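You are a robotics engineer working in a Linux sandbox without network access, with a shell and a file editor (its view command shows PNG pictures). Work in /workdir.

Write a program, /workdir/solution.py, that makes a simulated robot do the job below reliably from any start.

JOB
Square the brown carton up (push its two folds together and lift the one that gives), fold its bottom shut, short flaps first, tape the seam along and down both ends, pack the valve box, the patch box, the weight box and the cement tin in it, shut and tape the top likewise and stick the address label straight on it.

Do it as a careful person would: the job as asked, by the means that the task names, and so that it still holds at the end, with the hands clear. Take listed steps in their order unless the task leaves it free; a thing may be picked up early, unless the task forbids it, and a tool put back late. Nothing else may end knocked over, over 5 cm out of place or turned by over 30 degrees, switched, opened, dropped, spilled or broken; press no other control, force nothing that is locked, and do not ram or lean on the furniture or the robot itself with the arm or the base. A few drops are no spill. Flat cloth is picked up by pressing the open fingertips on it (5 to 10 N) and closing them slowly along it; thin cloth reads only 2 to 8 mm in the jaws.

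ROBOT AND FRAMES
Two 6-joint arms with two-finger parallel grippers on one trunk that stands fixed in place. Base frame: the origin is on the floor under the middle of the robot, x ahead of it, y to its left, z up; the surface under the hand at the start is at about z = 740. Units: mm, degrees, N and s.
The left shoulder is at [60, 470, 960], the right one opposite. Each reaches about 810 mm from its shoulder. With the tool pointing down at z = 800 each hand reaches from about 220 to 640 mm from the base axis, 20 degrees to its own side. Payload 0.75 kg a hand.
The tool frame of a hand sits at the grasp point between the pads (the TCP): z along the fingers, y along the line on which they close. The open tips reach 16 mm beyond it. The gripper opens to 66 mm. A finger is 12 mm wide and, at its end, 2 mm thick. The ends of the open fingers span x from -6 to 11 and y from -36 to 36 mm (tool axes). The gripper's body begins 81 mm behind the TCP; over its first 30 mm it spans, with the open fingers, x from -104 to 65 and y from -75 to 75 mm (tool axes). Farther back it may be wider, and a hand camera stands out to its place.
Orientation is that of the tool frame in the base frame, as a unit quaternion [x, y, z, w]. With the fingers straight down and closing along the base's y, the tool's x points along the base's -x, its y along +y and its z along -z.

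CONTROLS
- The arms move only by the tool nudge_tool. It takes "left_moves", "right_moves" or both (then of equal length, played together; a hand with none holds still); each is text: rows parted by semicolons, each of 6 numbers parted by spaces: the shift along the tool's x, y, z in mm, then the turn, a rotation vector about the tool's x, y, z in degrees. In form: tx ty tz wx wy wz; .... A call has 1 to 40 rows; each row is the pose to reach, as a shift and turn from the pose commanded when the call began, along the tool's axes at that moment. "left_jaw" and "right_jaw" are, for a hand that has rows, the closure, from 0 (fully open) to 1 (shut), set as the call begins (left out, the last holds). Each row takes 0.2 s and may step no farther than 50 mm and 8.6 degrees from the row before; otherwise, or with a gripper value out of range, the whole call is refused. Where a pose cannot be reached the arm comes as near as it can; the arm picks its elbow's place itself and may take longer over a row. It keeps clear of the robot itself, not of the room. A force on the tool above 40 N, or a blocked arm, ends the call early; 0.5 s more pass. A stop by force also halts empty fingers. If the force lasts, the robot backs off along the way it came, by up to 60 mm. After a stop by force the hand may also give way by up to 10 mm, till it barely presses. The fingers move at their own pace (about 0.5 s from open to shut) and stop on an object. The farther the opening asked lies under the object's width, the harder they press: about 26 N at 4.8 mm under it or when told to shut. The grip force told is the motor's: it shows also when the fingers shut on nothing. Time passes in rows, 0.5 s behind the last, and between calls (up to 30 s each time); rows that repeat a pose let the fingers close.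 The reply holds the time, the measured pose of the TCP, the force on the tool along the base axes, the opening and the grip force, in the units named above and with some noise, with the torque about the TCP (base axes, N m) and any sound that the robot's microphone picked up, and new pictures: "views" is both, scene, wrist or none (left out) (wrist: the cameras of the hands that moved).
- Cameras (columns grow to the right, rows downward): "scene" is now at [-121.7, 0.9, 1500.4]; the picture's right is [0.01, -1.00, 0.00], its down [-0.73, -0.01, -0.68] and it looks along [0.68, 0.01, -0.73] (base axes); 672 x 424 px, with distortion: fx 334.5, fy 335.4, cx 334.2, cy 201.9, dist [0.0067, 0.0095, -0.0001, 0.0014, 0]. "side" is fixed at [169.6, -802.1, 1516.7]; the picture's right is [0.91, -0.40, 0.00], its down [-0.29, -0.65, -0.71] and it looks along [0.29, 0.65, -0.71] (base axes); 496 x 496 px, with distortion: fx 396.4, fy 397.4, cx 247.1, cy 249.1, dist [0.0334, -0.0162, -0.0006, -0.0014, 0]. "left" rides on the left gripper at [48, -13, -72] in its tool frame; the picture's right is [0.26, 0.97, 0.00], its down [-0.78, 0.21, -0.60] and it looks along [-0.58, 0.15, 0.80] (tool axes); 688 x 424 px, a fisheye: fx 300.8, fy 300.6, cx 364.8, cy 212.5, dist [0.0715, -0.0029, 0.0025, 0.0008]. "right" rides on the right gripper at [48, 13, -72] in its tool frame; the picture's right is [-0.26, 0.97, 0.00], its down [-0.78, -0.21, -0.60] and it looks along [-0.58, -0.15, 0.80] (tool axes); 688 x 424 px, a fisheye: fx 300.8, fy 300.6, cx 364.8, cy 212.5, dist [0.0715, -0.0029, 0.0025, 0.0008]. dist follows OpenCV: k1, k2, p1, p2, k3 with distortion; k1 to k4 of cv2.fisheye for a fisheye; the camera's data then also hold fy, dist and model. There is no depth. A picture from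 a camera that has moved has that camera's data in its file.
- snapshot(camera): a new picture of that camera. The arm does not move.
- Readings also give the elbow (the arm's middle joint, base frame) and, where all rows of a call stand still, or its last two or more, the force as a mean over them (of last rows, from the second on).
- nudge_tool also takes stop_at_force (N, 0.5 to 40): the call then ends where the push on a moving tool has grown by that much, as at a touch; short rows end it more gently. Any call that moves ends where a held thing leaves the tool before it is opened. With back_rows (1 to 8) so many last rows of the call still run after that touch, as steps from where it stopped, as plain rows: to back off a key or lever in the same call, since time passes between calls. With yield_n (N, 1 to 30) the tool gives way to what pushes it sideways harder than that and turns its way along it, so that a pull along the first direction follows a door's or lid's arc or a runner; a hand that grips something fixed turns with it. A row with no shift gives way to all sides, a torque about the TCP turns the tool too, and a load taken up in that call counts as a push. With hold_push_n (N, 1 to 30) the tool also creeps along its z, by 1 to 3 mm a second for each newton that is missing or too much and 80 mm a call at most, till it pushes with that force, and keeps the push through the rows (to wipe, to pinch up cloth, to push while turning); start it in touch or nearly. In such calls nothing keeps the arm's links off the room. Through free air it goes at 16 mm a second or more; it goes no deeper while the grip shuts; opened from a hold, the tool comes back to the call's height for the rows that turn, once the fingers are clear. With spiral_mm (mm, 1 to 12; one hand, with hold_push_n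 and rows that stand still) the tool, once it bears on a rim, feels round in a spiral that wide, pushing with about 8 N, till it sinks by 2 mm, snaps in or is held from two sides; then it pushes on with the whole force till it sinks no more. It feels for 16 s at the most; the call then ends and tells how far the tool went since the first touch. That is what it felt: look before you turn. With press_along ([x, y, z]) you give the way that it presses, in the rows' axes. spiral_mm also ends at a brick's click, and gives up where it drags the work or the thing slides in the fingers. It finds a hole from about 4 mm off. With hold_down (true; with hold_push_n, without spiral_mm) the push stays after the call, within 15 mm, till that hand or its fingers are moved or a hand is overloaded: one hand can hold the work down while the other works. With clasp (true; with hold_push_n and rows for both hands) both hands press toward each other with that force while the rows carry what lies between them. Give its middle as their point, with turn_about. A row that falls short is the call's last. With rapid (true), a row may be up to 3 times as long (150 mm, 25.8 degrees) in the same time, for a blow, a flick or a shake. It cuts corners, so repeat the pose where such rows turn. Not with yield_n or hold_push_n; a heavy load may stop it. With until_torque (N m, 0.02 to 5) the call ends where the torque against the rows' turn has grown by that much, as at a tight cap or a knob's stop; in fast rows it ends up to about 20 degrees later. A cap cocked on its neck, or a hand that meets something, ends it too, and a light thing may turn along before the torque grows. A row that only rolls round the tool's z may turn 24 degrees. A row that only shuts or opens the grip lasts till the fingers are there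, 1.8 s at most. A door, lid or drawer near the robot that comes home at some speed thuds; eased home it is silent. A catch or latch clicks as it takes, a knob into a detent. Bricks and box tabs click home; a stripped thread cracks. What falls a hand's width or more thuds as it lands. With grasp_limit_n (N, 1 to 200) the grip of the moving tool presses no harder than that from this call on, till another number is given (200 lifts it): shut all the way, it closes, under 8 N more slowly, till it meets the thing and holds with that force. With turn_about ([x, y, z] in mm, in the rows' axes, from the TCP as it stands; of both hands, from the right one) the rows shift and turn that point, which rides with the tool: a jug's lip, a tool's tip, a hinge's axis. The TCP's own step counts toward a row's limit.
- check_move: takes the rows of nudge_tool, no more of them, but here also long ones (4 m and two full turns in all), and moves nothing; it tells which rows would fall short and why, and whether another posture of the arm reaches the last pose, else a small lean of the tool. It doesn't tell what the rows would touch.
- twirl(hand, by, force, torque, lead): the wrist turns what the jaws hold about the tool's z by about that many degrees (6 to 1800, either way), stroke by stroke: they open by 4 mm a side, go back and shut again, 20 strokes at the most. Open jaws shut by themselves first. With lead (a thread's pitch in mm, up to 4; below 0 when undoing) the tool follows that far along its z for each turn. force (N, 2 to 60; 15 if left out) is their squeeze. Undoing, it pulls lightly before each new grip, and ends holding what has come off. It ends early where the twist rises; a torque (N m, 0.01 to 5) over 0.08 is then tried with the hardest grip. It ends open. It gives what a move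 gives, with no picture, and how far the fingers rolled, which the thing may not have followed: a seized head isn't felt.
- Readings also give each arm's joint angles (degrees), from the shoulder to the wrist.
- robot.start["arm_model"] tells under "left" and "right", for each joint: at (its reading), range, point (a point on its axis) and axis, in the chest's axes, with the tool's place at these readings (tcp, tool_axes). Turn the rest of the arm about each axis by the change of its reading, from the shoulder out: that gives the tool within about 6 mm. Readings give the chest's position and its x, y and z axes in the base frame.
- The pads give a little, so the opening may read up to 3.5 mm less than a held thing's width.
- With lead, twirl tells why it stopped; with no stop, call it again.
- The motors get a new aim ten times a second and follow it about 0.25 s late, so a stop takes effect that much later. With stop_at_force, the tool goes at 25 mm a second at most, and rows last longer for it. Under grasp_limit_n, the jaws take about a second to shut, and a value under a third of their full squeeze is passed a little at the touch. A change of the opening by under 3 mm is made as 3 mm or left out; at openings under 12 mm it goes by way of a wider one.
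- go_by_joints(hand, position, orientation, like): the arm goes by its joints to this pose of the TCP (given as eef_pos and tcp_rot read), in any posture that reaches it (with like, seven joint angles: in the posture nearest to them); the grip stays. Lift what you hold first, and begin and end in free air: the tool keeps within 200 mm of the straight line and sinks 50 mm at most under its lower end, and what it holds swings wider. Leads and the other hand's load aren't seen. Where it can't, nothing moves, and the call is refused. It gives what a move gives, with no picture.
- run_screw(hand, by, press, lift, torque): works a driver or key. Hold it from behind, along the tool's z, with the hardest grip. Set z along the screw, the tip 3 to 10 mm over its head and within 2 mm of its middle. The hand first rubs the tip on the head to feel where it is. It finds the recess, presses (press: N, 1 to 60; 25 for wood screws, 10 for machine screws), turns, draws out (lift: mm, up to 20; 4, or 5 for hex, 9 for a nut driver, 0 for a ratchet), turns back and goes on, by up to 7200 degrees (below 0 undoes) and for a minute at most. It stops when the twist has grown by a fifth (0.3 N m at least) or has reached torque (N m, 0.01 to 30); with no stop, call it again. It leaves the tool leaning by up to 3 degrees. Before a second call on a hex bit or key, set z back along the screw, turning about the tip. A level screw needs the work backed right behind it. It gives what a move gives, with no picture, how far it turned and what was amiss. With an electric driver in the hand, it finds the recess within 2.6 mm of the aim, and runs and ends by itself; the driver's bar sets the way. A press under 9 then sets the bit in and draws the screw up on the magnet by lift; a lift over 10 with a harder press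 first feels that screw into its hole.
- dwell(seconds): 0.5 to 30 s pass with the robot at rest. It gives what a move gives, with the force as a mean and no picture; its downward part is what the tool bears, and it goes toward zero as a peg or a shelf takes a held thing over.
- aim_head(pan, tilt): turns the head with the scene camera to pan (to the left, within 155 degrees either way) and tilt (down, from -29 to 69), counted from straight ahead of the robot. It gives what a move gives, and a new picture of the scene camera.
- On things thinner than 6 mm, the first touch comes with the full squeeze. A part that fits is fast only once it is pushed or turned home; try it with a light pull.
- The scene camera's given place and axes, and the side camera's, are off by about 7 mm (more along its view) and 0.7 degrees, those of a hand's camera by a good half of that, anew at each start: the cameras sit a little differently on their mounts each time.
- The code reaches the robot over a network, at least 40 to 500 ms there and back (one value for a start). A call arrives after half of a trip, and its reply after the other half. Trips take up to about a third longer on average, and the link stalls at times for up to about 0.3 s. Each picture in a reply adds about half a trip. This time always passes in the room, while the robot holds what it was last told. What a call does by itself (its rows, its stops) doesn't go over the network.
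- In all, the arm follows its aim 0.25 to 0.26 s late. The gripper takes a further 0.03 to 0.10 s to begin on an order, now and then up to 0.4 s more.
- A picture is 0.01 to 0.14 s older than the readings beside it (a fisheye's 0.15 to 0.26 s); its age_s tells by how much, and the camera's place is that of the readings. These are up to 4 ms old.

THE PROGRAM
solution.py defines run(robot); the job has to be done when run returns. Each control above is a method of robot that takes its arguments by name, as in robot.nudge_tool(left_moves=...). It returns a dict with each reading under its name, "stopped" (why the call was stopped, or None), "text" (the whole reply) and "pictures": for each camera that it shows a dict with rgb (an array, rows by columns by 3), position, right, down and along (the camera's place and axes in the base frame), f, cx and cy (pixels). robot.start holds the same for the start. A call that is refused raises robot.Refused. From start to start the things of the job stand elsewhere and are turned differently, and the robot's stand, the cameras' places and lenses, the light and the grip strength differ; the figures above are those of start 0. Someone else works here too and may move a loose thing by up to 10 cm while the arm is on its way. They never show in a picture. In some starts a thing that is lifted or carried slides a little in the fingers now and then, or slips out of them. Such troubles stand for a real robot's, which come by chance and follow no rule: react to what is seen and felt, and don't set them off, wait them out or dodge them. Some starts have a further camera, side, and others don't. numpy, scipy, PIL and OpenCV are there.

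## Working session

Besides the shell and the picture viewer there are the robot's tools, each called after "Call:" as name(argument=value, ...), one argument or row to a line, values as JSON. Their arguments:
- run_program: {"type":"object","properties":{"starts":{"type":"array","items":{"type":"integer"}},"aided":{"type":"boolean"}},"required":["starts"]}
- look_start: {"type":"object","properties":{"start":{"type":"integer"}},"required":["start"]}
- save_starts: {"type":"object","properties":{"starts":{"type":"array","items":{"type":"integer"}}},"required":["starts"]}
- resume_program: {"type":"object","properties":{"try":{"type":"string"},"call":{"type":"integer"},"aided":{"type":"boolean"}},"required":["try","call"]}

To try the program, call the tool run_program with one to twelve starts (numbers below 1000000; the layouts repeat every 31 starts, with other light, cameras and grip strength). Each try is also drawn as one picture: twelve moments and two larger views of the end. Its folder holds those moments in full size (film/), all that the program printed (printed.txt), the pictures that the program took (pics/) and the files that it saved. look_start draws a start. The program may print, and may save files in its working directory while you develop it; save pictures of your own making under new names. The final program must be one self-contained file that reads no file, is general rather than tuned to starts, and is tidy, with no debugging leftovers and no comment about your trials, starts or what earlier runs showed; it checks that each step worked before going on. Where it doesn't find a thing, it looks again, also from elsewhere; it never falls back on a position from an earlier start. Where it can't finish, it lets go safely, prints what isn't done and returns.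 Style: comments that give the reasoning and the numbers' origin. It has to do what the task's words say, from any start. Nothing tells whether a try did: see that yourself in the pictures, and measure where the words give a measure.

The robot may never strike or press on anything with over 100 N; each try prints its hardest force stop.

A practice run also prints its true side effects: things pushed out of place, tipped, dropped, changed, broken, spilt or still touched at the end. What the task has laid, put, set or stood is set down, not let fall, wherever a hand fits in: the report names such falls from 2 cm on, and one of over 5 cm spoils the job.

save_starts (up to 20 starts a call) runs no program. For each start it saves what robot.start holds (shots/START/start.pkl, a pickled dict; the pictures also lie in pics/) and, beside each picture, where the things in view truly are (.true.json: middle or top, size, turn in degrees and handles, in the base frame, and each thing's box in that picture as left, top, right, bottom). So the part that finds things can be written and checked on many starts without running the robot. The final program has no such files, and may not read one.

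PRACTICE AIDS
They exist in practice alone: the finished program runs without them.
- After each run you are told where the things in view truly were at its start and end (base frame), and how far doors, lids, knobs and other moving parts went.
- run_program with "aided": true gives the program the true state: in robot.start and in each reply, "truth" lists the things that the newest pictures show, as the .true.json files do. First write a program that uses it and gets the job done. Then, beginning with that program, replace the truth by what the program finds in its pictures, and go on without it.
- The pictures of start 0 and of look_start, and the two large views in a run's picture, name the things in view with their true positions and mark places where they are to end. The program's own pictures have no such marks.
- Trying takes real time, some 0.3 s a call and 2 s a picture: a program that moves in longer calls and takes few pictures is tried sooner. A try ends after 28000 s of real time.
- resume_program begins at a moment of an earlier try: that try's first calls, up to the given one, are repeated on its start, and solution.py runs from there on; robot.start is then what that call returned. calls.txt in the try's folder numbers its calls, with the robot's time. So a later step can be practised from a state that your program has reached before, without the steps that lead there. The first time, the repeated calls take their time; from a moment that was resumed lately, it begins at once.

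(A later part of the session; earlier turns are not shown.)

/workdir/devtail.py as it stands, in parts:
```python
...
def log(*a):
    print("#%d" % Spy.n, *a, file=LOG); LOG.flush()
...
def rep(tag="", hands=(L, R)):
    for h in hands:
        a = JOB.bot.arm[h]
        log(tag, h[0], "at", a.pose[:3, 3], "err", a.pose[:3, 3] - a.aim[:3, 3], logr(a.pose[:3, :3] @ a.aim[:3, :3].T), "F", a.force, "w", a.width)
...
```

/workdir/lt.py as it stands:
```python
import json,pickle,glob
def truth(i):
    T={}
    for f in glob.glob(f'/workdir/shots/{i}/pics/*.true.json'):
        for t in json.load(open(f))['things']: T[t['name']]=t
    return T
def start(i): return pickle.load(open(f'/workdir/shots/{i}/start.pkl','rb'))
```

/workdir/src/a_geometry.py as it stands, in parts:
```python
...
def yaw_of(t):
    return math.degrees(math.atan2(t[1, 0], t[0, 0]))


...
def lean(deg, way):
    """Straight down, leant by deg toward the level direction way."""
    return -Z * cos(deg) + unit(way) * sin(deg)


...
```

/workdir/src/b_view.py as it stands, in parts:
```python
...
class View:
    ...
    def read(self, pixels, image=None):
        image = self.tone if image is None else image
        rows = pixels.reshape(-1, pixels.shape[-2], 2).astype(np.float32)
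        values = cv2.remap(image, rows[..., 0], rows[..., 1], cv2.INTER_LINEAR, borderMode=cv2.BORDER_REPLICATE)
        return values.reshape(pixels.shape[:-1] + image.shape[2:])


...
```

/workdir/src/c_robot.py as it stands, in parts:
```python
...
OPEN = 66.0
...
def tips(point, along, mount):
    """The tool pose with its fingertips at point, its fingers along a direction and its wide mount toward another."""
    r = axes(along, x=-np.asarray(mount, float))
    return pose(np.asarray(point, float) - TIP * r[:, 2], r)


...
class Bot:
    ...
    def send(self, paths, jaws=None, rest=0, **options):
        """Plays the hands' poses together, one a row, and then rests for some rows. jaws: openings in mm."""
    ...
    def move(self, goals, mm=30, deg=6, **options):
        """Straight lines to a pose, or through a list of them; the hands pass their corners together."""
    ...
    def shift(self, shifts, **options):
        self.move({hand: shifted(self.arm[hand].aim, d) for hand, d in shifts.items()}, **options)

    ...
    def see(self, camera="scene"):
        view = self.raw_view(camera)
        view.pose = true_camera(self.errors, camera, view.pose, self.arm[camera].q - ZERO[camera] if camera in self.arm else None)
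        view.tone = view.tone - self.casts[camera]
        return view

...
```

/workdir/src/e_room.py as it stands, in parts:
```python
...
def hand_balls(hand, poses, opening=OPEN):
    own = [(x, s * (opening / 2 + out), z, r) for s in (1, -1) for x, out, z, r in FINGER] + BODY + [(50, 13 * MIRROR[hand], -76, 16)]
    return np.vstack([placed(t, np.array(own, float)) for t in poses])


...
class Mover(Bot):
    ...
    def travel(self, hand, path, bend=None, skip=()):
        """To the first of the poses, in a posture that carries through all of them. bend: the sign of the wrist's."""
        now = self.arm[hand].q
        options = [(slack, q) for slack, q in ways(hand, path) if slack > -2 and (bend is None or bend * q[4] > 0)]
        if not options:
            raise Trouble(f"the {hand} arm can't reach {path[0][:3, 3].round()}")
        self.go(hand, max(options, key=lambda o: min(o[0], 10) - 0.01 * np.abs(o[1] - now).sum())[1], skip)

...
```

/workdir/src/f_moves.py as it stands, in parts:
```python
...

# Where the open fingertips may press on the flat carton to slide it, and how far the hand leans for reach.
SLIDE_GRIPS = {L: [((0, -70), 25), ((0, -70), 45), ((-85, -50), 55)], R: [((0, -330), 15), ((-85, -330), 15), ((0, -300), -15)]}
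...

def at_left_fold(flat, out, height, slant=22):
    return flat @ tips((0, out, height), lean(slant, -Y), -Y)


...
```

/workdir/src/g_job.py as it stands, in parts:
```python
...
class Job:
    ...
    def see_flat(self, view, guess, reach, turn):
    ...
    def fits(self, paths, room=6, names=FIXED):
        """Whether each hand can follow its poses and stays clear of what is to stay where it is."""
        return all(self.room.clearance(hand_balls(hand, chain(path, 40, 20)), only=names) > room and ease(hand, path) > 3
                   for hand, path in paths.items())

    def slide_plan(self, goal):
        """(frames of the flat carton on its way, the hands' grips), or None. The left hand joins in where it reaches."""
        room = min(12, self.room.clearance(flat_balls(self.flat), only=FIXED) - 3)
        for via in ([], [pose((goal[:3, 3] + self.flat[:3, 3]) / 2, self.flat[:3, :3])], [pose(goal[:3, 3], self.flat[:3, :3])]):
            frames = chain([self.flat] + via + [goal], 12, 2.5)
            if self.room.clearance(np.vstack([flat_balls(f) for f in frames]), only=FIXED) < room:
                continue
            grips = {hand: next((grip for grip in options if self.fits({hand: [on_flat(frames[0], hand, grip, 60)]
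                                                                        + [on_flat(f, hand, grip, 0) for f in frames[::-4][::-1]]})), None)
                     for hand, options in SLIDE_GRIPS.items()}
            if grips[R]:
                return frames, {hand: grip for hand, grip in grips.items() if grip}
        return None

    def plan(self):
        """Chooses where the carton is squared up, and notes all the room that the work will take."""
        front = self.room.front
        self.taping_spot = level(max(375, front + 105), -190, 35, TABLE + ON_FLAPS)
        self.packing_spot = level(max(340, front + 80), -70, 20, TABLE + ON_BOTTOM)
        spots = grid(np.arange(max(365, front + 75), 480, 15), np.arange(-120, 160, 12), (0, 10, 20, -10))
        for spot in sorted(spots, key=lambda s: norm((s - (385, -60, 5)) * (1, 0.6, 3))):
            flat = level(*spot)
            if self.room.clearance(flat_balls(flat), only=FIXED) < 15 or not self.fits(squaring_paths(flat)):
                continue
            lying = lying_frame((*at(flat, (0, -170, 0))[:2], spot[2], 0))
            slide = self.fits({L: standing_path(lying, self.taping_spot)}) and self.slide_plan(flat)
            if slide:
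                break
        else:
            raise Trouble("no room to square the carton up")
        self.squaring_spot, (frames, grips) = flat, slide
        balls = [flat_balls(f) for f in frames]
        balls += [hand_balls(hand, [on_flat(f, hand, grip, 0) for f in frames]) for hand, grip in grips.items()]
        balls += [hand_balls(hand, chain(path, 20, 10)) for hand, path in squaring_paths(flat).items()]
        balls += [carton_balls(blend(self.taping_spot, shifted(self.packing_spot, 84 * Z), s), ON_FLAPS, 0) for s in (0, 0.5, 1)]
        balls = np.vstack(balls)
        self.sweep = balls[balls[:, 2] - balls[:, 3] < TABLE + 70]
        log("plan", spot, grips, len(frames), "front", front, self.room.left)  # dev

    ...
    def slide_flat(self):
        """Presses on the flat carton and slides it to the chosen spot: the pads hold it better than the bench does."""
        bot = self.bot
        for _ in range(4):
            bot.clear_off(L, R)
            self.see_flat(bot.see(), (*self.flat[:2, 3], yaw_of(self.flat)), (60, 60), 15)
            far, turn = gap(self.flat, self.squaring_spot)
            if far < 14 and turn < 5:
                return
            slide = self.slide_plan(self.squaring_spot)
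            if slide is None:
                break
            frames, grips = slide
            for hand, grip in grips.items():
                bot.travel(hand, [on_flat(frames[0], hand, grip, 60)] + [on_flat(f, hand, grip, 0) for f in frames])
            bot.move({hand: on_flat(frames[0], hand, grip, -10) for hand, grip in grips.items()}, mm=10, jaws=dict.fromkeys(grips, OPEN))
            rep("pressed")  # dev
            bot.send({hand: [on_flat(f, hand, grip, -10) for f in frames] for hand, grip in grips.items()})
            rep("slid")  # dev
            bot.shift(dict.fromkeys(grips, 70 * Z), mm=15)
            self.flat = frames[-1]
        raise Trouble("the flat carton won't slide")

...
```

```bash
cd /workdir && cat build.py devtail.py last.sh t0.py mock.py
```

```text
# build.py final | build.py dev [stop=K] [from=RUN[_start]:STAGE] [exp=file] [letgo=1]
import sys,glob,pickle,base64,zlib,re
src=''.join(open(f).read() for f in sorted(glob.glob('/workdir/src/*.py')))
opt=dict(a.split('=') for a in sys.argv[2:])
if sys.argv[1]=='final':
    # lines that end in "# dev" are logging for development only
    src=''.join(l for l in src.splitlines(True) if not l.rstrip().endswith('# dev'))
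else:
    res=None
    if 'from' in opt:
        r,k=opt['from'].split(':'); d=glob.glob('/workdir/runs/%s*'%r); assert len(d)==1,d
        b=open('%s/stage%02d.pkl'%(d[0],int(k)),'rb').read(); res=base64.b64encode(zlib.compress(b))
        print('resume try',d[0].split('/')[-1],'call',pickle.loads(b)[1])
    src+=open('/workdir/devtail.py').read()+'RESUME = %r\nSTOP = %s\nLETGO = %s\n'%(res,opt.get('stop',99),opt.get('letgo',0))
    if 'exp' in opt: src+=open(opt['exp']).read()
open('/workdir/solution.py','w').write(src); compile(src,'solution.py','exec'); print(len(src.splitlines()),'lines')


# ======== development harness (not part of the final program)
import base64, pickle, time, traceback, zlib
np.set_printoptions(precision=1, suppress=True, linewidth=220)
LOG = open("log.txt", "w")
def log(*a):
    print("#%d" % Spy.n, *a, file=LOG); LOG.flush()
class Spy:
    n = 0; T = {}
    def __init__(s, robot):
        s.r = robot; s.start = robot.start; s.Refused = robot.Refused; s.note(robot.start)
    def note(s, o):
        if o.get("pictures") and "truth" in o:
            Spy.T = {t["name"] + ("2" if t["name"] == "spare tape roll" and t["centre"][1] < -100 else ""): t for t in o["truth"]}
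            pickle.dump(Spy.T, open("truth%03d.pkl" % Spy.n, "wb"))
    def __getattr__(s, name):
        def f(**k):
            try: o = getattr(s.r, name)(**k)
            except s.r.Refused as e:
                log("REFUSED", name, str(e)[:200]); raise
            Spy.n += 1; s.note(o)
            extra = [l for l in o["text"].split("\n") if not l.startswith(("t:", "left_", "right_", "chest", "head", "left joints", "right joints", "taken", "stop", "picture", "scene", "left:", "right:"))]
            if extra or o.get("stopped"): log(name, str(o.get("stopped") or "")[:160], " | ".join(extra)[:200])
            return o
        return f
def freeze(o):
    if isinstance(o, (Spy, View)): return None
    if isinstance(o, dict): return {k: freeze(v) for k, v in o.items() if k != "reply"}
    if type(o) in (list, tuple): return type(o)(freeze(v) for v in o)
    if type(o).__name__ in globals() and hasattr(o, "__dict__"): return {"__class__": type(o).__name__, **freeze(vars(o))}
    return o
def thaw(o):
    if isinstance(o, dict):
        d = {k: thaw(v) for k, v in o.items() if k != "__class__"}
        if "__class__" not in o: return d
        c = globals()[o["__class__"]]; x = c.__new__(c); vars(x).update(d); return x
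    if type(o) in (list, tuple): return type(o)(thaw(v) for v in o)
    return o
def truth_carton(T):
    th = None
    for n, s in (("left", 1), ("right", 1), ("back", -1)):
        t = T.get("brown carton %s wall" % n)
        if t: th = t["now"] if s > 0 else 180 - t["now"]
    if th is None: th = 90
    c, s = cos(th), sin(th)
    v = vec(-c, s, 0); n = vec(s, c, 0)
    mid = {"front": -85 * v - 1.75 * Y, "back": 85 * v + 1.75 * Y, "left": 120 * X + 1.75 * n, "right": -120 * X - 1.75 * n}
    a, b = [], []
    for k, m in mid.items():
        t = T.get("brown carton" if k == "front" else "brown carton %s wall" % k)
        if t: a.append(m); b.append(t["centre"])
        for e, sg in (("top", 1), ("bottom", -1)):
            t = T.get("brown carton %s %s flap" % (k, e))
            if t: a.append(m + sg * Z * (51 if k in ("front", "back") else 47)); b.append(t["pivot"])
    if len(a) < 3: return None, th
    a, b = np.array(a), np.array(b, float)
    r = Rotation.align_vectors(b - b.mean(0), a - a.mean(0))[0].as_matrix()
    return pose(b.mean(0) - r @ a.mean(0), r), th
def carton_words():
    T = Spy.T; K, th = truth_carton(T)
    if K is None: return "no carton in truth"
    fl = " ".join("%s%s=%d" % (k[0] if k != "back" else "k", e[0], T["brown carton %s %s flap" % (k, e)]["now"]) for e in ("bottom", "top") for k in ("left", "right", "front", "back") if "brown carton %s %s flap" % (k, e) in T)
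    return "K %s yaw %.1f l_z %.2f h_z %.2f th %.0f %s" % (K[:3, 3], wrap(yaw_of(K) - 90, 180), K[2, 0], K[2, 2], th, fl)
def rep(tag="", hands=(L, R)):
    for h in hands:
        a = JOB.bot.arm[h]
        log(tag, h[0], "at", a.pose[:3, 3], "err", a.pose[:3, 3] - a.aim[:3, 3], logr(a.pose[:3, :3] @ a.aim[:3, :3].T), "F", a.force, "w", a.width)
def kt(tag=""):
    JOB.bot.see(); log(tag, carton_words())
_see = Bot.see
def see(self, camera="scene"):
    v = _see(self, camera)
    cv2.imwrite("s%03d_%s.png" % (Spy.n, camera), v.rgb[:, :, ::-1])
    pickle.dump(({k: x for k, x in vars(v).items() if k not in ("rgb", "tone")}, self.casts[camera], {h: a.pose for h, a in self.arm.items()}), open("s%03d_%s.pkl" % (Spy.n, camera), "wb"))
    return v
Bot.see = see
_print = print
def print(*a, **k):
    if "file" not in k: log("PRINT", *a)
    _print(*a, **k)
def run(robot):
    global JOB
    spy = Spy(robot); first = 0
    if RESUME:
        first, Spy.n, zero, state = pickle.loads(zlib.decompress(base64.b64decode(RESUME)))
        ZERO.update(zero); JOB = thaw(state); JOB.bot.robot = spy; JOB.bot.take(robot.start)
    else:
        JOB = Job(spy)
    steps = JOB.steps()
    names = [s.__name__ for _, s in steps]
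    for k in range(first, len(steps)):
        if k >= STOP: break
        t0 = time.process_time()
        try:
            steps[k][1]()
        except Exception as e:
            log("FAILED", k, names[k], repr(e), [(f.name, f.lineno) for f in traceback.extract_tb(e.__traceback__)][1:])
            _print("FAILED", k, names[k], repr(e)[:200])
            if isinstance(e, Trouble) and LETGO: JOB.let_go()
            return
        log("=== done", k, names[k], "cpu %.0f" % (time.process_time() - t0), "t", JOB.bot.reply.get("t"))
        pickle.dump((k + 1, Spy.n, dict(ZERO), freeze(JOB)), open("stage%02d.pkl" % (k + 1), "wb"))
    if "experiment" in globals():
        try: experiment(JOB)
        except Exception as e:
            log("FAILED experiment", repr(e), [(f.name, f.lineno) for f in traceback.extract_tb(e.__traceback__)][1:])
        pickle.dump((min(STOP, len(steps)), Spy.n, dict(ZERO), freeze(JOB)), open("stage99.pkl", "wb"))
#!/bin/bash
# last.sh [width] [grep -v pattern]
cd /workdir; D=$(ls -d runs/* | tail -1); ln -sfn $D cur; echo $D $(date +%H:%M); grep -vE "${2:-^$}" $D/log.txt 2>/dev/null | cut -c1-${1:-200}; grep -A8 Traceback $D/printed.txt | cut -c1-200
import json,glob,pickle,os,sys,time
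for f in sorted(glob.glob('/workdir/src/*.py')): exec(compile(open(f).read(),f,'exec'))
from lt import truth
np.set_printoptions(precision=1,suppress=True,linewidth=200)
def load(f,cast=True):
    f=f[:-4] if f.endswith('.png') else f
    d=json.load(open(f+'.json')); d['rgb']=cv2.imread(f+'.png')[:,:,::-1].copy(); v=View(d)
    if cast: v.tone-=colour_cast([v])
    return v
def draw(v,lines,panels=(),im=None,col=(0,255,255),s=1):
    im=cv2.resize(v.rgb[:,:,::-1],None,fx=s,fy=s,interpolation=cv2.INTER_CUBIC) if im is None else im
    p,_=dots(np.array(lines),dot_counts(np.array(lines),7)); p=p[unhidden(v.eye,p,panels)]
    for u in (v.pixel(p)+0.5)*s:
        if 0<=u[0]<im.shape[1] and 0<=u[1]<im.shape[0]: im[int(u[1]),int(u[0])]=col
    return im
def save(ims,name='a',cols=None):
    cols=cols or len(ims); ims=list(ims)
    h=max(i.shape[0] for i in ims); w=max(i.shape[1] for i in ims)
    ims=[cv2.copyMakeBorder(i,0,h-i.shape[0],0,w-i.shape[1],0) for i in ims]
    while len(ims)%cols: ims.append(np.zeros((h,w,3),np.uint8))
    cv2.imwrite(f'/workdir/v/{name}.png',np.vstack([np.hstack(ims[k:k+cols]) for k in range(0,len(ims),cols)]))
def crop(v,im,c,w=130,h=80,s=1):
    u=(v.pixel(np.array(c,float))*s).astype(int); w*=s; h*=s
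    return cv2.copyMakeBorder(im,h,h,w,w,0)[max(0,u[1]):u[1]+2*h,max(0,u[0]):u[0]+2*w]
def survey(d):
    vs,casts,T=pickle.load(open(f'/workdir/runs/{d}/survey.pkl','rb')); out=[]
    names=[L,R]*2+['scene']+[L,R]*6+['scene']*9
    for w,name in zip(vs,names):
        v=View.__new__(View); vars(v).update(w); r,g,b=np.moveaxis(np.log(v.rgb.astype(np.float32)+4),2,0)
        v.tone=np.dstack([r-g,g-b,(r+g+b)/3])-casts[name]; v.name=name; out.append(v)
    A={}
    for f in sorted(glob.glob(f'/workdir/runs/{d}/truth*.pkl')): A.update(pickle.load(open(f,'rb')))
    return out,A
def shot(d,n):
    f=glob.glob(f'/workdir/runs/{d}*/s{n:03d}_*.pkl')[0]; w,cast,arms=pickle.load(open(f,'rb'))
    v=View.__new__(View); vars(v).update(w); v.rgb=cv2.imread(f[:-3]+'png')[:,:,::-1].copy()
    r,g,b=np.moveaxis(np.log(v.rgb.astype(np.float32)+4),2,0); v.tone=np.dstack([r-g,g-b,(r+g+b)/3])-cast; v.arms=arms
    t=os.path.dirname(f)+f'/truth{n:03d}.pkl'; v.T=pickle.load(open(t,'rb')) if os.path.exists(t) else {}
    return v
# offline check of the planning on the 31 layouts (start pictures, uncalibrated)
exec(open('t0.py').read())
class Spy: T={}; n=0
def log(*a):
    if VERB: print(*a)
def carton_words(): return ''
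VERB=0
def job_for(n):
    v=load(f'shots/{n}/pics/000_scene'); T=truth(n); J=Job.__new__(Job); J.bot=Mover.__new__(Mover); J.bot.room=Room(); J.goods={}; J.packed=[]
    J.see_flat(v,(450,-20,0),(140,180),36)
    t=T.get('brown carton'); off=np.zeros(3)
    if t: F=level(*t['centre'][:2],t['yaw']+90)@pose((0,121,0)); off[:2]=F[:2,3]-J.flat[:2,3]; J.flat=F
    v.pose[:3,3]+=off
    for name in GOODS:
        t=T.get(name); J.note_good(name,level(*t['centre'][:2],t['yaw']) if t else find_good(v,name,on_bench)[0][1])
    t=T['address label']; J.label=level(*t['centre'][:2],t['yaw']+90,815); J.room.solids['feeder']=feeder_solids(J.label)
    t=T.get('red tape gun'); g=level(*t['centre'][:2],t['yaw'],769)@pose((141.5,-50.5,0)) if t else find_gun(v)
    if g is None: print('no gun',n); g=J.flat@pose((170,-450,29),rot(Z,0))
    J.note_gun(g)
    t=T.get('spare tape roll'); 
    J.room.map_bench(v,[at(f,corners_of(k)) for k,f in J.goods.items()]+[at(J.label,block((-58,90),(-62,62),(-75,0))),at(g,np.vstack([ring(-105,59,56,(-29,29)),HANDLE,block((-180,12),(-12,32),(-29,26))]))])
    fr,le=J.room.front,J.room.left
    J.room.solids['spares']=[Solid(level(fr+215,y,0),(-57,-57,0),(57,57,50),57) for y in (le-100,le-1170)]
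    return J
def sketch(J,n,s=0.25):
    im=np.full((int(480*s),int(1250*s),3),255,np.uint8); px=lambda p:(int((560-p[1])*s),int((700-p[0])*s))
    cv2.rectangle(im,px((J.room.front,J.room.left)),px((900,-900)),(200,200,200),1)
    for b in J.sweep[::3]: im[min(im.shape[0]-1,max(0,px(b)[1])),min(im.shape[1]-1,max(0,px(b)[0]))]=(255,200,120)
    for k,ss in J.room.solids.items():
        for so in ss:
            if k in('stand','back'): continue
            h=so.half; P=at(inv(so.into),np.vstack([ring(i*h[0],j*h[1],so.round_by,[0],12) for i in(1,-1) for j in(1,-1)]))
            cv2.polylines(im,[cv2.convexHull(np.array([px(p) for p in P]))],True,{VALVE:(0,160,0),PATCH:(0,0,255),WEIGHT:(255,0,0),TIN:(0,200,200)}.get(k,(60,60,60)),1)
    cv2.putText(im,str(n),(2,12),0,0.4,(0,0,0)); im[0]=0; im[:,0]=0
    return im
if __name__=='__main__':
    ims=[]
    for n in ([int(a) for a in sys.argv[1:]] or range(31)):
        f=f'/tmp/job{n}.pkl'
        if not os.path.exists(f): pickle.dump(job_for(n),open(f,'wb'))
        J=pickle.load(open(f,'rb')); t0=time.time(); moved=[]
        def park(name):
            g,b,there=J.parking(name); moved.append(name[:3]); J.note_good(name,there)
        J.park=park
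        try: J.make_room(); r='ok'
        except Trouble as e: r=str(e)
        if hasattr(J,'sweep'):
            sp=J.squaring_spot; print(n,r,'front',J.room.front,J.room.left,'from',J.flat[:2,3],round(yaw_of(J.flat)),'to',sp[:2,3],round(yaw_of(sp)),list(J.slide_plan(sp)[1].values()),moved,'%.0fs'%(time.time()-t0)); ims.append(sketch(J,n))
        else: print(n,r)
    save(ims,'a',5)
```

```bash
cd /workdir && ./last.sh 220 | tail -22; ls cur/ cur/film | head -70
```

```text
#31 weight box [442.8  76.3] 68 ('err', array([ 7.8, -0.7]), -4, 0)
#31 cement tin [453.5  -4. ] -6 ('err', array([ 8.5, -4. ]), 84, 0)
#31 === done 0 look_round cpu 23 t None
#31 plan [380. -60.   0.] {'left': ((-85, -50), 55), 'right': ((0, -330), 15)} 8 front 260.0 345.0
#34 cement tin [452.9  -5.1] -6 ('err', array([ 7.9, -5.1]), 84, 0)
#38 at good l at [451.4  -5.7 784.5] err [ 0.1 -1.8  1.9] [-0.6  0.1  0.2] F [-10.   14.5   3.1] w 66.0
#39 gripped l at [453.6  -5.9 784.1] err [ 2.3 -2.   1.4] [-0.9 -0.1  0.6] F [-11.3  14.8   4. ] w 48.5
#44 put l at [522.8 137.5 785.9] err [4.5 1.3 6.3] [-0.  -0.8 -0. ] F [-6.9  5.5  9.6] w 48.5
#46 cement tin [520. 135.] -6 ('err', array([ 75., 135.]), 84, 0)
#49 valve box [295.1 -35.5] 77 ('err', array([ 5.1, -4.5]), -1, 0)
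#53 at good l at [293.6 -35.3 770.5] err [-1.5  0.2 -3.5] [ 0.3  0.  -0.4] F [-2.5  3.  -7.1] w 65.5
#54 gripped l at [294.  -36.4 773.4] err [-1.  -0.9 -0.6] [ 0.3  0.  -0.8] F [  4.9 -11.2   0.6] w 46.8
#59 put l at [295.4 252.6 774. ] err [ 0.4 -2.4  3. ] [-0.6 -0.2  0.5] F [ 1.   0.  18.7] w 47.0
#61 valve box [295. 255.] 90 ('err', array([  5., 286.]), 12, 0)
#61 === done 1 make_room cpu 1 t 106.4
#64 flat [450.  -98.6  -1. ] 0.69 no carton in truth
#69 pressed l at [ 368.6 -140.8  771.1] err [ 4.3 -6.9 18.9] [-1.8 -0.5  0.5] F [-8.  11.9 11.9] w 65.8
#69 pressed r at [ 445.4 -434.3  768. ] err [ 1.3 -1.6  9.6] [ 0.3 -0.3 -0.3] F [-7.8 -2.4 28.4] w 66.0
#70 slid l at [298.2 -96.  755.3] err [3.2 0.9 3.1] [-0.1 -0.2  0.4] F [  7.3 -10.6  -9.3] w 65.5
#70 slid r at [ 392.  -397.4  770.3] err [12.  -3.2 11.9] [-0.1 -2.8  0. ] F [13.5 -2.9  7.2] w 65.0
#74 flat [374.3 -90.    1.2] 0.27 no carton in truth
#74 FAILED 2 slide_flat Trouble("the flat carton isn't seen") [('slide_flat', 1392), ('see_flat', 1203)]
cur/:
calls.txt
film
film.png
log.txt
pics
printed.txt
s031_scene.pkl
s031_scene.png
s034_left.pkl
s034_left.png
s049_left.pkl
s049_left.png
s064_scene.pkl
s064_scene.png
s074_scene.pkl
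s074_scene.png
solution.py
stage01.pkl
stage02.pkl
truth000.pkl
truth003.pkl
truth005.pkl
truth006.pkl
truth008.pkl
truth009.pkl
truth010.pkl
truth012.pkl
truth013.pkl
truth015.pkl
truth016.pkl
truth018.pkl
truth019.pkl
truth021.pkl
truth022.pkl
truth024.pkl
truth025.pkl
truth027.pkl
truth028.pkl
truth031.pkl
truth034.pkl
truth049.pkl
truth064.pkl
truth074.pkl

cur/film:
00_0s.png
01_8s.png
02_16s.png
03_32s.png
04_57s.png
05_71s.png
06_83s.png
07_95s.png
08_106s.png
09_121s.png
10_136s.png
11_138s.png
```

```bash
cd /workdir && cat xb.py; cat mont.py
```

```text
# ---- experiment helpers
LOG = open("log.txt", "w")
def log(*a):
    print(*a, file=LOG); LOG.flush()
np.set_printoptions(precision=1, suppress=True, linewidth=200)
import pickle
CAL8 = [-0.2,-0.3,0.,0.1,0.3,6.1,5.2,2.5,6.9,-0.1,0.2,0.,-1.3,0.2,-1.1,4.1,1.5,-0.7,5.5,-0.5,3.3,-0.1,-0.5,-0.4,-0.7,-5.,1.3,0.5,0.4,-0.6]
def slack(h, q):
    e, w, t = links(h, q); s = SHOULDER[h]
    out = rot(Z, MIRROR[h] * q[0])[:, 0]
    fore, hand = (e + w) / 2, w + 110 * t[:3, 2]
    g2 = ((s + e) / 2 + fore + hand - 3 * s) @ out / 1000; g3 = (fore + hand - 2 * e) @ out / 1000
    return vec(0, 1.55 * g2, 0.7 * g3, 0, 0, 0), vec(0.2, 0.62 + 0.5 * abs(g2), 0.46, 0.3, 0.3, 0.3)
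class Bot:
    def __init__(s, robot, st=None, n=0):
        s.r = robot; s.n = n - 1; s.T = {}
        s.cal = Calibration(CAL8); s.off = {h: s.cal.offsets(h) for h in (L, R)}; ZERO.update(s.off)
        s.take(robot.start)
        if st and "raw" in st:
            s.cmd, s.raw, s.side, s.bias = st["cmd"], st["raw"], st["side"], st["bias"]
            if "off" not in st: s.cmd = {h: fk(h, ik(h, s.cmd[h], s.q[h]) + s.off[h]) for h in (L, R)}
        else:
            s.cmd = {h: s.pose[h].copy() for h in (L, R)}; s.raw = dict(s.read)
            s.side = {h: np.zeros(6) for h in (L, R)}; s.bias = {h: np.zeros(6) for h in (L, R)}
            for h in (L, R): s.jump(h, s.pose[h], s.q[h])
    def jump(s, h, t, near=None):
        q = ik(h, t, s.q[h] if near is None else near); sag, db = slack(h, q)
        s.side[h] = np.clip((q - s.q[h]) / 0.3, -1, 1); s.bias[h] = np.zeros(6)
        qc = q - s.off[h] - sag + s.side[h] * db
        s.cmd[h] = t; s.raw[h] = c = fk(h, qc)
        return s.call("go_by_joints", hand=h, position=c[:3, 3].tolist(), orientation=Rotation.from_matrix(c[:3, :3]).as_quat().tolist(), like=np.insert(qc, 2, 0).tolist())
    def take(s, o):
        s.o = {**getattr(s, "o", {}), **o}; s.n += 1
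        if L + "_eef_pos" in o:
            s.read = {h: pose(o[h + "_eef_pos"], Rotation.from_quat(o[h + "_tcp_rot"]).as_matrix()) for h in (L, R)}
            s.q = {h: np.delete(np.array(o[h + "_joint angles"], float), 2) + s.off[h] for h in (L, R)}
            s.pose = {h: fk(h, s.q[h]) for h in (L, R)}
        if o.get("pictures"):
            s.T = {t["name"]: t for t in o.get("truth", [])}; s.pics = o["pictures"]
        if hasattr(s, "cmd"):
            if o.get("stopped"):
                log("STOP", o["stopped"][:200])
                for h in (L, R):
                    s.cmd[h] = s.pose[h].copy(); s.raw[h] = s.read[h].copy(); s.bias[h] = np.zeros(6)
            pickle.dump(dict(cmd=s.cmd, raw=s.raw, side=s.side, bias=s.bias, off=s.off), open("cmd%03d.pkl" % s.n, "wb"))
            pickle.dump(({k: v for k, v in s.o.items() if k != "pictures"}, s.T), open("obs%03d.pkl" % s.n, "wb"))
            extra = [l for l in o["text"].split("\n") if not l.startswith(("t:", "left_", "right_", "chest", "head", "left joints", "right joints", "taken", "stop"))]
            if extra: log("  #%d" % s.n, extra)
        return o
    def call(s, name, **kw):
        return s.take(getattr(s.r, name)(**kw))
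    def send(s, paths, **kw):
        n = max(len(p) for p in paths.values())
        views = kw.pop("views", None)
        if views: n += 3
        raw = {}; want = {}
        for h, p in paths.items():
            p = want[h] = (list(p) + [p[-1]] * n)[:n]
            q = ik(h, s.cmd[h], s.q[h]); raw[h] = [s.raw[h]]
            if q is None: q = s.q[h]
            for k, t in enumerate(p):
                q2 = ik(h, t, q)
                assert q2 is not None and np.abs(q2 - q).max() < 70, "path %s row %d: %s -> %s at %s" % (h, k, q, q2, t[:3, 3])
                s.side[h] = np.clip(s.side[h] + (q2 - q) / 0.15, -1, 1)
                s.bias[h] = s.bias[h] * np.exp(-np.abs(q2 - q).max() / 40)
                sag, db = slack(h, q2); q = q2
                raw[h].append(fk(h, q - s.off[h] - sag + s.side[h] * db + s.bias[h]))
        rows = []
        for k in range(n):
            m = max(math.ceil(max(d / 49, r / 8.4, 1)) for d, r in (gap(raw[h][k], raw[h][k + 1]) for h in raw))
            rows += [({h: blend(raw[h][k], raw[h][k + 1], (i + 1) / m) for h in raw}, k) for i in range(m)]
        for i in range(0, len(rows), 40):
            part = rows[i:i + 40]; args = {}
            for h in paths:
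                c = inv(s.raw[h])
                args[h + "_moves"] = ";".join(" ".join("%.3f" % v for v in np.r_[(c @ r[h])[:3, 3], logr((c @ r[h])[:3, :3])]) for r, _ in part)
                s.raw[h] = part[-1][0][h]; s.cmd[h] = want[h][part[-1][1]]
            if views and i + 40 >= len(rows): args["views"] = views
            o = s.take(s.r.nudge_tool(**args, **kw))
            if o["stopped"]:
                assert "stop_at_force" in kw
                break
            assert "out of reach" not in o["text"]
        return o
    def settle(s, hands, **kw):
        for h in hands:
            e = ik(h, s.cmd[h], s.q[h]) - s.q[h]
            for j in range(6):
                if abs(e[j]) > 0.12:
                    if e[j] * s.side[h][j] > 0: s.bias[h][j] += e[j]
                    s.side[h][j] = np.sign(e[j])
        return s.send({h: [s.cmd[h]] * 2 for h in hands}, **kw)
    def line(s, a, b, mm=40, deg=8):
        d, r = gap(a, b)
        n = max(1, math.ceil(max(d / mm, r / deg)))
        return [blend(a, b, (i + 1) / n) for i in range(n)]
    def joint_path(s, h, t):
        q0 = ik(h, s.cmd[h], s.q[h]); q1 = ik(h, t, q0)
        assert q1 is not None, "no ik %s %s" % (h, t)
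        n = 2
        while True:
            p = [fk(h, q0 + (q1 - q0) * i / n) for i in range(n + 1)]
            if all(gap(a, b)[0] < 45 and gap(a, b)[1] < 8 for a, b in zip(p, p[1:])): return p[1:]
            n += 1
    def goto(s, t, **kw):
        return s.send({h: s.joint_path(h, p) for h, p in t.items()}, **kw)
    def move(s, t, mm=30, deg=6, fix=0, **kw):
        views = kw.pop("views", None)
        o = s.send({h: s.line(s.cmd[h], p, mm, deg) for h, p in t.items()}, views=None if fix else views, **kw)
        for k in range(fix):
            o = s.settle(list(t), views=views if k == fix - 1 else None)
        return o
    def jaw(s, h, mm, rows=4, **kw):
        return s.send({h: [s.cmd[h]] * rows}, **{h + "_jaw": float(np.clip(1 - mm / 66, 0, 1))}, **kw)
    def rep(s, tag="", hands=(L, R)):
        for h in hands:
            log("#%d" % s.n, tag, h[0], "at", s.pose[h][:3, 3], "err", s.pose[h][:3, 3] - s.cmd[h][:3, 3], logr(s.pose[h][:3, :3] @ s.cmd[h][:3, :3].T), "F", s.o.get(h + "_ft_force"), "w", s.o.get(h + "_grip_width"), s.o.get(h + "_finger_force"))
    def tru(s, *names):
        for n in names:
            t = s.T.get(n)
            log("   ", n, t and {k: v for k, v in t.items() if k in ("centre", "yaw", "tilt", "handles", "foot_top_z", "top")})
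    def carton(s):
        out = []
        for n, t in sorted(s.T.items()):
            if n.startswith("brown carton"):
                k = "".join(w[0] for w in n.split()[2:]) if "back" not in n else "K" + "".join(w[0] for w in n.split()[3:])
                if "now" in t: out.append("%s=%d" % (k, t["now"]) + (str([int(v) for v in t["centre"]]) if "wall" in n else ""))
                elif "centre" in t: out.append("C%s y%d t%d" % ([int(v) for v in t["centre"]], t["yaw"], t["tilt"]))
        log("    #%d carton" % s.n, " ".join(out))

CAM = {L: pose((48, -13, -72), axes((-0.58, 0.15, 0.80), vec(-0.78, 0.21, -0.60))), R: pose((48, 13, -72), axes((-0.58, -0.15, 0.80), vec(-0.78, -0.21, -0.60)))}
def look(h, eye, target, far):
    return pose(eye, axes(np.subtract(target, eye), np.array(far, float))) @ inv(CAM[h])
def down(p, yaw=0):
    return pose(p, rot(Z, yaw) @ axes(-Z, Y))
def tipat(p, z, x):
    r = axes(z, x=np.array(x, float))
    return pose(np.array(p, float) - 16 * r[:, 2], r)
def lean(deg, d):
    return -Z * math.cos(math.radians(deg)) + unit(d) * math.sin(math.radians(deg))
def state(b):
    b.call("snapshot", camera="scene")
def gun_frame(t):
    r = rot(Z, t["yaw"])
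    return pose(np.array(t["centre"]) + r @ vec(141.5, -50.5, 0), r)
def gun_grip(phi, x, z=-5):
    return pose((x, 33, z), axes(lean(phi, X), Y))
def gun_at(p, alpha, travel=-X):
    a = math.radians(alpha); t = unit(travel)
    xg = -t * math.cos(a) - Z * math.sin(a); zg = np.cross(Z, t)
    return pose(p, np.column_stack([xg, np.cross(zg, xg), zg]))

def truth_carton(T):
    """Frame of the carton (x long: right->left wall, y: front->back wall, z: bottom->top) and wall angle from the truth."""
    th = None
    for n, s in (("left", 1), ("right", 1), ("back", -1)):
        t = T.get("brown carton %s wall" % n)
        if t: th = t["now"] if s > 0 else 180 - t["now"]
    if th is None: th = 90
    c, s = math.cos(math.radians(th)), math.sin(math.radians(th))
    v = vec(-c, s, 0); n = vec(s, c, 0)
    mid = {"front": -85 * v - 1.75 * Y, "back": 85 * v + 1.75 * Y, "left": 120 * X + 1.75 * n, "right": -120 * X - 1.75 * n}
    a, b = [], []
    for k, m in mid.items():
        t = T.get("brown carton" if k == "front" else "brown carton %s wall" % k)
        if t: a.append(m); b.append(t["centre"])
        for e, sg in (("top", 1), ("bottom", -1)):
            t = T.get("brown carton %s %s flap" % (k, e))
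            if t: a.append(m + sg * Z * (51 if k in ("front", "back") else 47)); b.append(t["pivot"])
    a, b = np.array(a), np.array(b, float)
    r = Rotation.align_vectors(b - b.mean(0), a - a.mean(0))[0].as_matrix()
    return pose(b.mean(0) - r @ a.mean(0), r), th
def kt(b, tag=""):
    state(b); K, th = truth_carton(b.T)
    fl = " ".join("%s%s=%d" % (k[0] if k != "back" else "k", e[0], b.T["brown carton %s %s flap" % (k, e)]["now"]) for e in ("bottom", "top") for k in ("left", "right", "front", "back") if "brown carton %s %s flap" % (k, e) in b.T)
    log("    #%d %s K" % (b.n, tag), K[:3, 3], "l", K[:3, 0] * 10, "h", K[:3, 2] * 10, "th %.0f" % th, fl)
    return K
def clasp_poses(K, jaw, up, tilt, half, off=(0, 0, 0)):
    """Hands on the end walls; jaw: direction (carton frame) of the line of the two tips; up: side toward which the wrists are raised (and where the mount is)."""
    out = {}
    for h, s in ((L, 1), (R, -1)):
        s = s * (1 if K[1, 0] > 0 else -1)
        z = -s * X * math.cos(math.radians(abs(tilt))) - np.sign(tilt or 1) * np.array(up) * math.sin(math.radians(abs(tilt)))
        out[h] = K @ tipat(s * half * X + np.array(off, float), z, -np.array(up, float))
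    return out
def clasp2(K, mount, half, off=(0, 0, 0), tw=0, th=0):
    """Tips spread along the carton's y. mount: +-1, side (carton z) of the camera mount. tw: wrists raised toward +y, th: toward +z."""
    out = {}
    for h, s in ((L, 1), (R, -1)):
        s = s * (1 if K[1, 0] > 0 else -1)
        z = -s * X - math.tan(math.radians(tw)) * Y - math.tan(math.radians(th)) * Z
        out[h] = K @ tipat(s * half * X + np.array(off, float), z, -mount * Z)
    return out
def flap_tip(K, side, end, ang, r, gap=3.5, along=0):
    """Point on the outer face of a flap. side: outward normal of its wall (carton frame), end: +-1 (carton z)."""
    side = np.array(side, float); short = abs(side[0]) > 0.5
    hinge = side * (121.75 if short else 86.75) + end * Z * (47 if short else 51) + along * np.cross(Z, side)
    a = math.radians(ang)
    d = end * Z * math.cos(a) - side * math.sin(a); n = side * math.cos(a) + end * Z * math.sin(a)
    return at(K, hinge + r * d + gap * n)

J = lambda g: float(np.clip(1 - g / 66, 0, 1))
def top_frame(K):
    """W: middle of the upper opening at the long hinges' height; y along the seam (to the left), z up."""
    y = unit(K[:3, 0] * [1, 1, 0]); y = y * np.sign(y[1])
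    return pose(K[:3, 3] + 51 * Z, np.column_stack([np.cross(y, Z), y, Z]))
def through(b, ts, **kw):
    return b.send({h: b.line(b.cmd[h], ts[0][h]) + [t[h] for t in ts[1:]] for h in ts[0]}, **kw)
def long_pt(s, a, r, y, gp=2):
    ar = math.radians(a)
    return vec(s * (86.75 - r * math.sin(ar) + gp * math.cos(ar)), y, r * math.cos(ar) + gp * math.sin(ar))

def track(h, poses, q):
    """Joint angles along the poses from q on, or None where they break."""
    out = []
    for t in poses:
        q2 = ik(h, t, q)
        if q2 is None or np.abs(q2 - q).max() > 50: return None
        out.append(q2); q = q2
    return out
def enter(b, h, poses):
    """Go by joints to the first pose, in the posture that carries through all of them."""
    ok = [t for t in (track(h, poses, q) for q in ik_all(h, poses[0])) if t]
    assert ok, "no posture %s %s" % (h, [ik_all(h, p) for p in (poses[0], poses[-1])])
    best = min(ok, key=lambda t: np.abs(t[0] - b.q[h]).sum())
    log("   enter", h, best[0], best[-1])
    return b.jump(h, poses[0], best[0])
def grip2(phi, x, z=-5):
    return pose((x, 33, z), axes(lean(phi, X), -Y))
def gun_in_hand(b, SL=0):
    t = b.T.get("red tape gun")
    if not t: log("   no gun"); return None
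    c, h = (at(inv(b.pose[R]), p) for p in (t["centre"], t["handles"][0])); d = c - h
    phi = math.degrees(math.atan2(d[2], d[0])); slip = math.degrees(math.asin(-d[1] / norm(d))) - 10
    r = axes(lean(phi, X), -Y).T @ rot(Z, -slip * SL)
    G = pose(h - r @ vec(-235, 34, 0), r)
    log("   gun phi %.1f slip %.1f tcp in gun" % (phi, slip), inv(G)[:3, 3], "tilt", t["tilt"])
    return inv(G)
import sys,cv2,numpy as np
# usage: mont.py out cols scale files...
out,cols,sc=sys.argv[1],int(sys.argv[2]),float(sys.argv[3])
ims=[]
for f in sys.argv[4:]:
    crop=None
    if ':' in f: f,c=f.split(':'); crop=[int(v) for v in c.split(',')]
    im=cv2.imread(f)
    if crop: im=im[crop[1]:crop[3],crop[0]:crop[2]]
    im=cv2.resize(im,None,fx=sc,fy=sc,interpolation=cv2.INTER_CUBIC if sc>1 else cv2.INTER_AREA)
    cv2.putText(im,f.split('/')[-1][:-4],(2,12),0,0.45,(0,255,255),1); ims.append(im)
h=max(i.shape[0] for i in ims); w=max(i.shape[1] for i in ims)
ims=[cv2.copyMakeBorder(i,0,h-i.shape[0],0,w-i.shape[1],0) for i in ims]
while len(ims)%cols: ims.append(np.zeros((h,w,3),np.uint8))
cv2.imwrite(out,np.vstack([np.hstack(ims[k:k+cols]) for k in range(0,len(ims),cols)]))
```

```bash
cd /workdir && python3 mont.py v/a.png 2 1 cur/s064_scene.png cur/s074_scene.png cur/film/09_121s.png cur/film/10_136s.png; cat exp15.py exp18.py
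```

```text
def run(robot):
    b = Bot(robot, **RES)
    b.goto({L: shifted(b.cmd[L], vec(0, 120, 100)), R: shifted(b.cmd[R], vec(0, -40, 120))}, left_jaw=0)
    W = top_frame(kt(b))
    wedge = lambda z: W @ tipat((5, 0, z), lean(10, X), -X)
    def pinch(s, e, a, depth=22, up=1):
        ar = math.radians(a); d = vec(-s * math.sin(ar), 0, math.cos(ar))
        return W @ tipat(long_pt(s, a, 66, e * (120 - depth), 0), -e * Y, up * d)
    A = lambda a, depth=22: pinch(1, 1, a, depth)
    B = lambda a, depth=22: pinch(-1, -1, a, depth, -1)
    b.goto({R: wedge(110)}, right_jaw=0)
    enter(b, L, [A(0, -40)] + [A(a) for a in range(0, 91, 10)])
    b.move({R: wedge(45)}, fix=1)
    b.move({R: wedge(-16)}, mm=6)
    b.jaw(R, b.o["right_grip_width"] - 2.5, 2)
    b.move({R: wedge(-33)}, mm=4); b.rep("wedged", [R]); W = top_frame(kt(b))
    b.move({L: A(0)}, mm=15, views="wrist"); b.jaw(L, 0); b.rep("pinch", [L]); kt(b)
    through(b, [{L: A(a)} for a in range(0, 26, 5)]); kt(b); b.rep("25")
    through(b, [{L: A(a)} for a in range(30, 56, 5)]); kt(b); b.rep("55")
    b.jaw(R, 10); kt(b)
    b.move({R: shifted(b.cmd[R], -130 * b.cmd[R][:3, 2])}, mm=15); kt(b)
    through(b, [{L: A(a)} for a in range(60, 96, 5)]); W = top_frame(kt(b)); b.rep("95", [L])
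    b.move({R: shifted(b.cmd[R], vec(0, -160, 0))}, right_jaw=0)
    enter(b, R, [B(0, -40)] + [B(a) for a in range(0, 91, 10)])
    b.move({R: B(0)}, mm=15); b.jaw(R, 0); b.rep("pinch", [R]); kt(b)
    through(b, [{R: B(a)} for a in range(0, 46, 5)]); kt(b); b.rep("45")
    through(b, [{R: B(a)} for a in range(50, 96, 5)]); kt(b); b.rep("95"); b.call("snapshot", camera="side")
    b.call("dwell", seconds=3)
    b.send({L: [A(a) for a in range(90, 44, -5)], R: [B(a) for a in range(90, 44, -5)]}); kt(b)
    b.send({L: [A(45)] * 3, R: [B(45)] * 3}, left_jaw=J(30), right_jaw=J(30)); kt(b)
    b.move({L: A(45, -40), R: B(45, -40)}, mm=15); kt(b)
def run(robot):
    b = Bot(robot, **RES)
    b.goto({L: shifted(b.cmd[L], vec(0, 120, 100)), R: shifted(b.cmd[R], vec(0, -40, 120))}, left_jaw=0)
    W = top_frame(kt(b))
    wedge = lambda z: W @ tipat((5, 0, z), lean(10, X), -X)
    def pinch(s, e, a, depth=22, up=1):
        ar = math.radians(a); d = vec(-s * math.sin(ar), 0, math.cos(ar))
        return W @ tipat(long_pt(s, a, 66, e * (120 - depth), 0), -e * Y, up * d)
    A = lambda a, depth=22: pinch(1, 1, a, depth, -1)
    B = lambda a, depth=22: pinch(-1, -1, a, depth, -1)
    b.goto({R: wedge(110)}, right_jaw=0)
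    W1 = pose((430, -185, 927), rot(Z, 38)); enter(b, L, [A(0, -40)] + [A(a) for a in list(range(0, 91, 10)) + [70, 45]] + [blend(W, W1, f) @ inv(W) @ A(45) for f in np.linspace(0, 1, 8)])
    b.move({R: wedge(45)}, fix=1)
    b.move({R: wedge(-16)}, mm=6)
    b.jaw(R, b.o["right_grip_width"] - 2.5, 2)
    b.move({R: wedge(-33)}, mm=4); b.rep("wedged", [R]); W = top_frame(kt(b))
    b.move({L: A(0)}, mm=15); b.jaw(L, 0); b.rep("pinch", [L]); kt(b)
    through(b, [{L: A(a)} for a in range(0, 26, 5)]); b.rep("25")
    through(b, [{L: A(a)} for a in range(30, 56, 5)]); b.rep("55")
    b.jaw(R, 10); kt(b)
    b.move({R: shifted(b.cmd[R], -130 * b.cmd[R][:3, 2])}, mm=15); kt(b)
    through(b, [{L: A(a)} for a in range(60, 86, 5)]); W = top_frame(kt(b)); b.rep("95", [L])
    b.move({R: shifted(b.cmd[R], vec(0, -160, 0))}, right_jaw=0)
    enter(b, R, [B(0, -40)] + [B(a) for a in range(0, 91, 10)])
    b.move({R: B(0)}, mm=15); b.jaw(R, 0); b.rep("pinch", [R]); kt(b)
    through(b, [{R: B(a)} for a in range(0, 46, 5)]); b.rep("45")
    through(b, [{R: B(a)} for a in range(50, 86, 5)]); b.rep("95")
    b.call("dwell", seconds=3)
    b.send({L: [A(a) for a in range(80, 44, -5)], R: [B(a) for a in range(80, 44, -5)]}); kt(b)
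    b.jaw(R, 30); b.move({R: pinch(-1, -1, 45, -40, -1)}, mm=15)
    b.move({R: shifted(b.cmd[R], vec(0, -10, 80))}, right_jaw=J(50)); b.jump(R, pose((400, -430, 950), axes(lean(30, X), -Y)))
    W1 = pose((430, -185, 927), rot(Z, 38))
    rel = inv(W) @ b.cmd[L]
    b.send({L: [blend(W, W1, f) @ rel for f in np.linspace(0, 1, 16)[1:]]}); W = top_frame(kt(b))
    b.jaw(L, 30); b.move({L: A(45, -40)}, mm=15)
    hold = lambda z: W @ tipat((0, 85, z), lean(45, -Y), -Y)
    b.move({L: shifted(b.cmd[L], vec(0, 20, 50))}, left_jaw=0)
    enter(b, L, [hold(90), hold(40), hold(-10)])
    b.move({L: hold(55)}); b.move({L: hold(-14)}, mm=8); b.rep("hold", [L]); W = top_frame(kt(b))
    G = gun_frame(dict(centre=[493, -432, 769], yaw=31)); H = grip2(35, -192); g = G @ H
    enter(b, R, [shifted(g, 110 * Z), g])
    b.move({R: shifted(g, 40 * Z)}, fix=1); b.move({R: g}, mm=10, fix=1); b.rep("at", [R])
    b.jaw(R, 0); b.rep("shut", [R])
    for dz in (40, 50, 60, 60):
        b.move({R: shifted(b.cmd[R], dz * Z)}, mm=10, views="scene"); b.rep("lift", [R]); H = gun_in_hand(b)
    b.call("snapshot", camera="side"); b.call("snapshot", camera="right")
```

View /workdir/v/a.png

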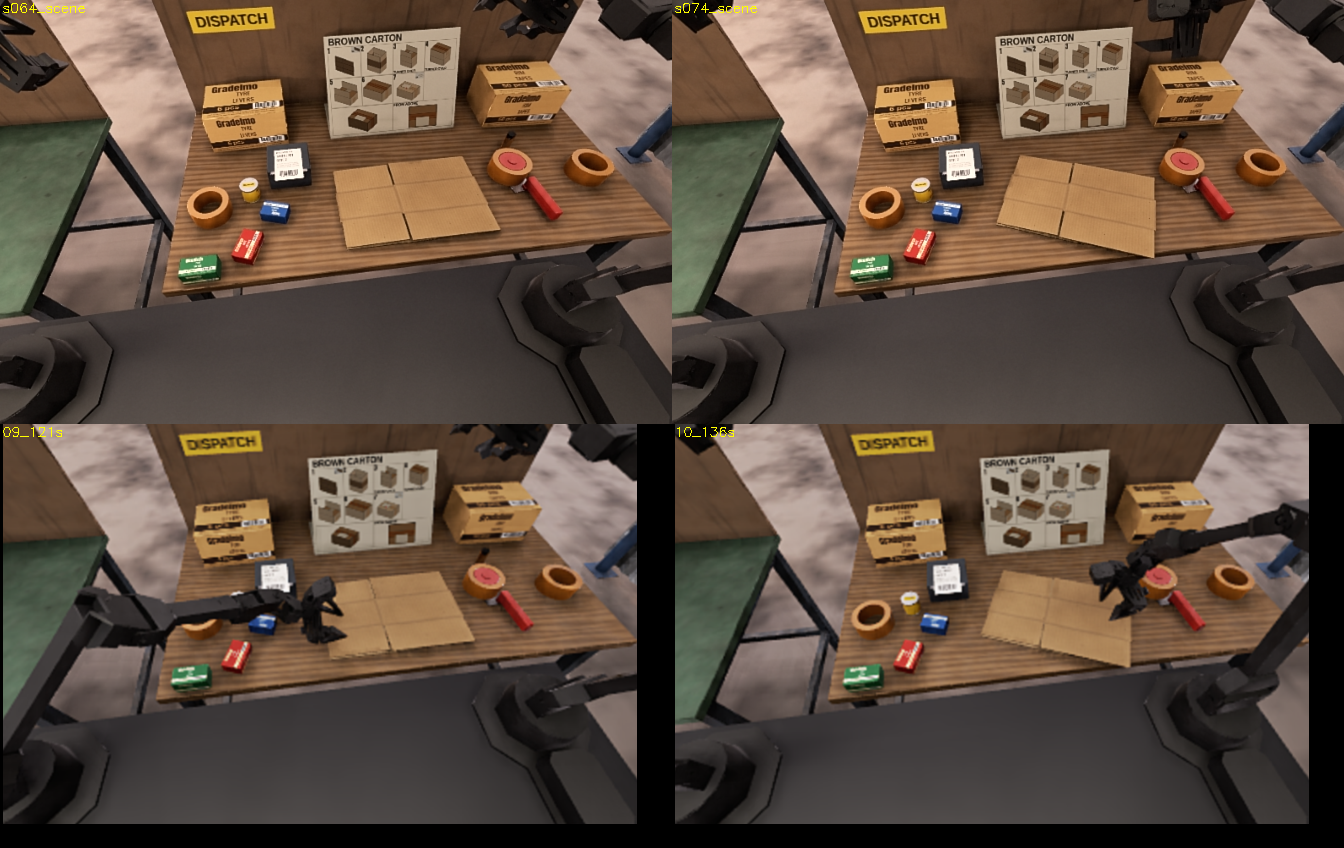

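```bash
cd /workdir && python3 - <<'E'
import re
f='src/f_moves.py'; s=open(f).read()
a=s.index("# Where the open fingertips may press"); b=s.index("def at_left_fold")
s=s[:a]+'''# Where the right hand's open fingertips may press on the flat carton to slide it, and how far the hand leans.
# Only a steep hand has its pads on the card.
SLIDE_GRIPS = (((0, -240), 15), ((0, -300), 15), ((-60, -300), 15), ((0, -350), 15), ((-85, -340), 20), ((0, -300), -15))


def on_flat(flat, grip, height):
    (x, y), slant = grip
    return flat @ tips((x, y, 13 + height), lean(slant, Y), Y)


'''+s[b:]
open(f,'w').write(s)
f='src/g_job.py'; s=open(f).read()
s=s.replace('''        """(frames of the flat carton on its way, the hands' grips), or None. The left hand joins in where it reaches."""''','''        """(frames of the flat carton on its way, the right hand's grip), or None."""''')
a=s.index("            grips = {hand: next((grip"); b=s.index("        return None\n\n    def plan")
s=s[:a]+'''            for grip in SLIDE_GRIPS:
                if self.fits({R: [on_flat(frames[0], grip, 60)] + [on_flat(f, grip, 0) for f in frames]}):
                    return frames, grip
'''+s[b:]
s=s.replace("self.squaring_spot, (frames, grips) = flat, slide","self.squaring_spot, (frames, grip) = flat, slide")
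s=s.replace("        balls += [hand_balls(hand, [on_flat(f, hand, grip, 0) for f in frames]) for hand, grip in grips.items()]\n","")
s=s.replace('log("plan", spot, grips,','log("plan", spot, grip,')
a=s.index("            frames, grips = slide\n"); b=s.index("            self.flat = frames[-1]")
s=s[:a]+'''            frames, grip = slide
            path = [on_flat(f, grip, -7) for f in frames]
            bot.travel(R, [on_flat(frames[0], grip, 60)] + path)
            bot.move({R: path[0]}, mm=10, jaws={R: OPEN})
            rep("pressed", [R])  # dev
            bot.send({R: path}, rest=1)
            rep("slid", [R])  # dev
            bot.shift({R: 70 * Z}, mm=15)
'''+s[b:]
s=s.replace("self.see_flat(bot.see(), (*self.flat[:2, 3], yaw_of(self.flat)), (60, 60), 15)","self.see_flat(bot.see(), (*self.flat[:2, 3], yaw_of(self.flat)), (110, 110), 30)")
open(f,'w').write(s)
E
python3 build.py dev from=067:2
```

```text
resume try 067_start0 call 61
1577 lines
```

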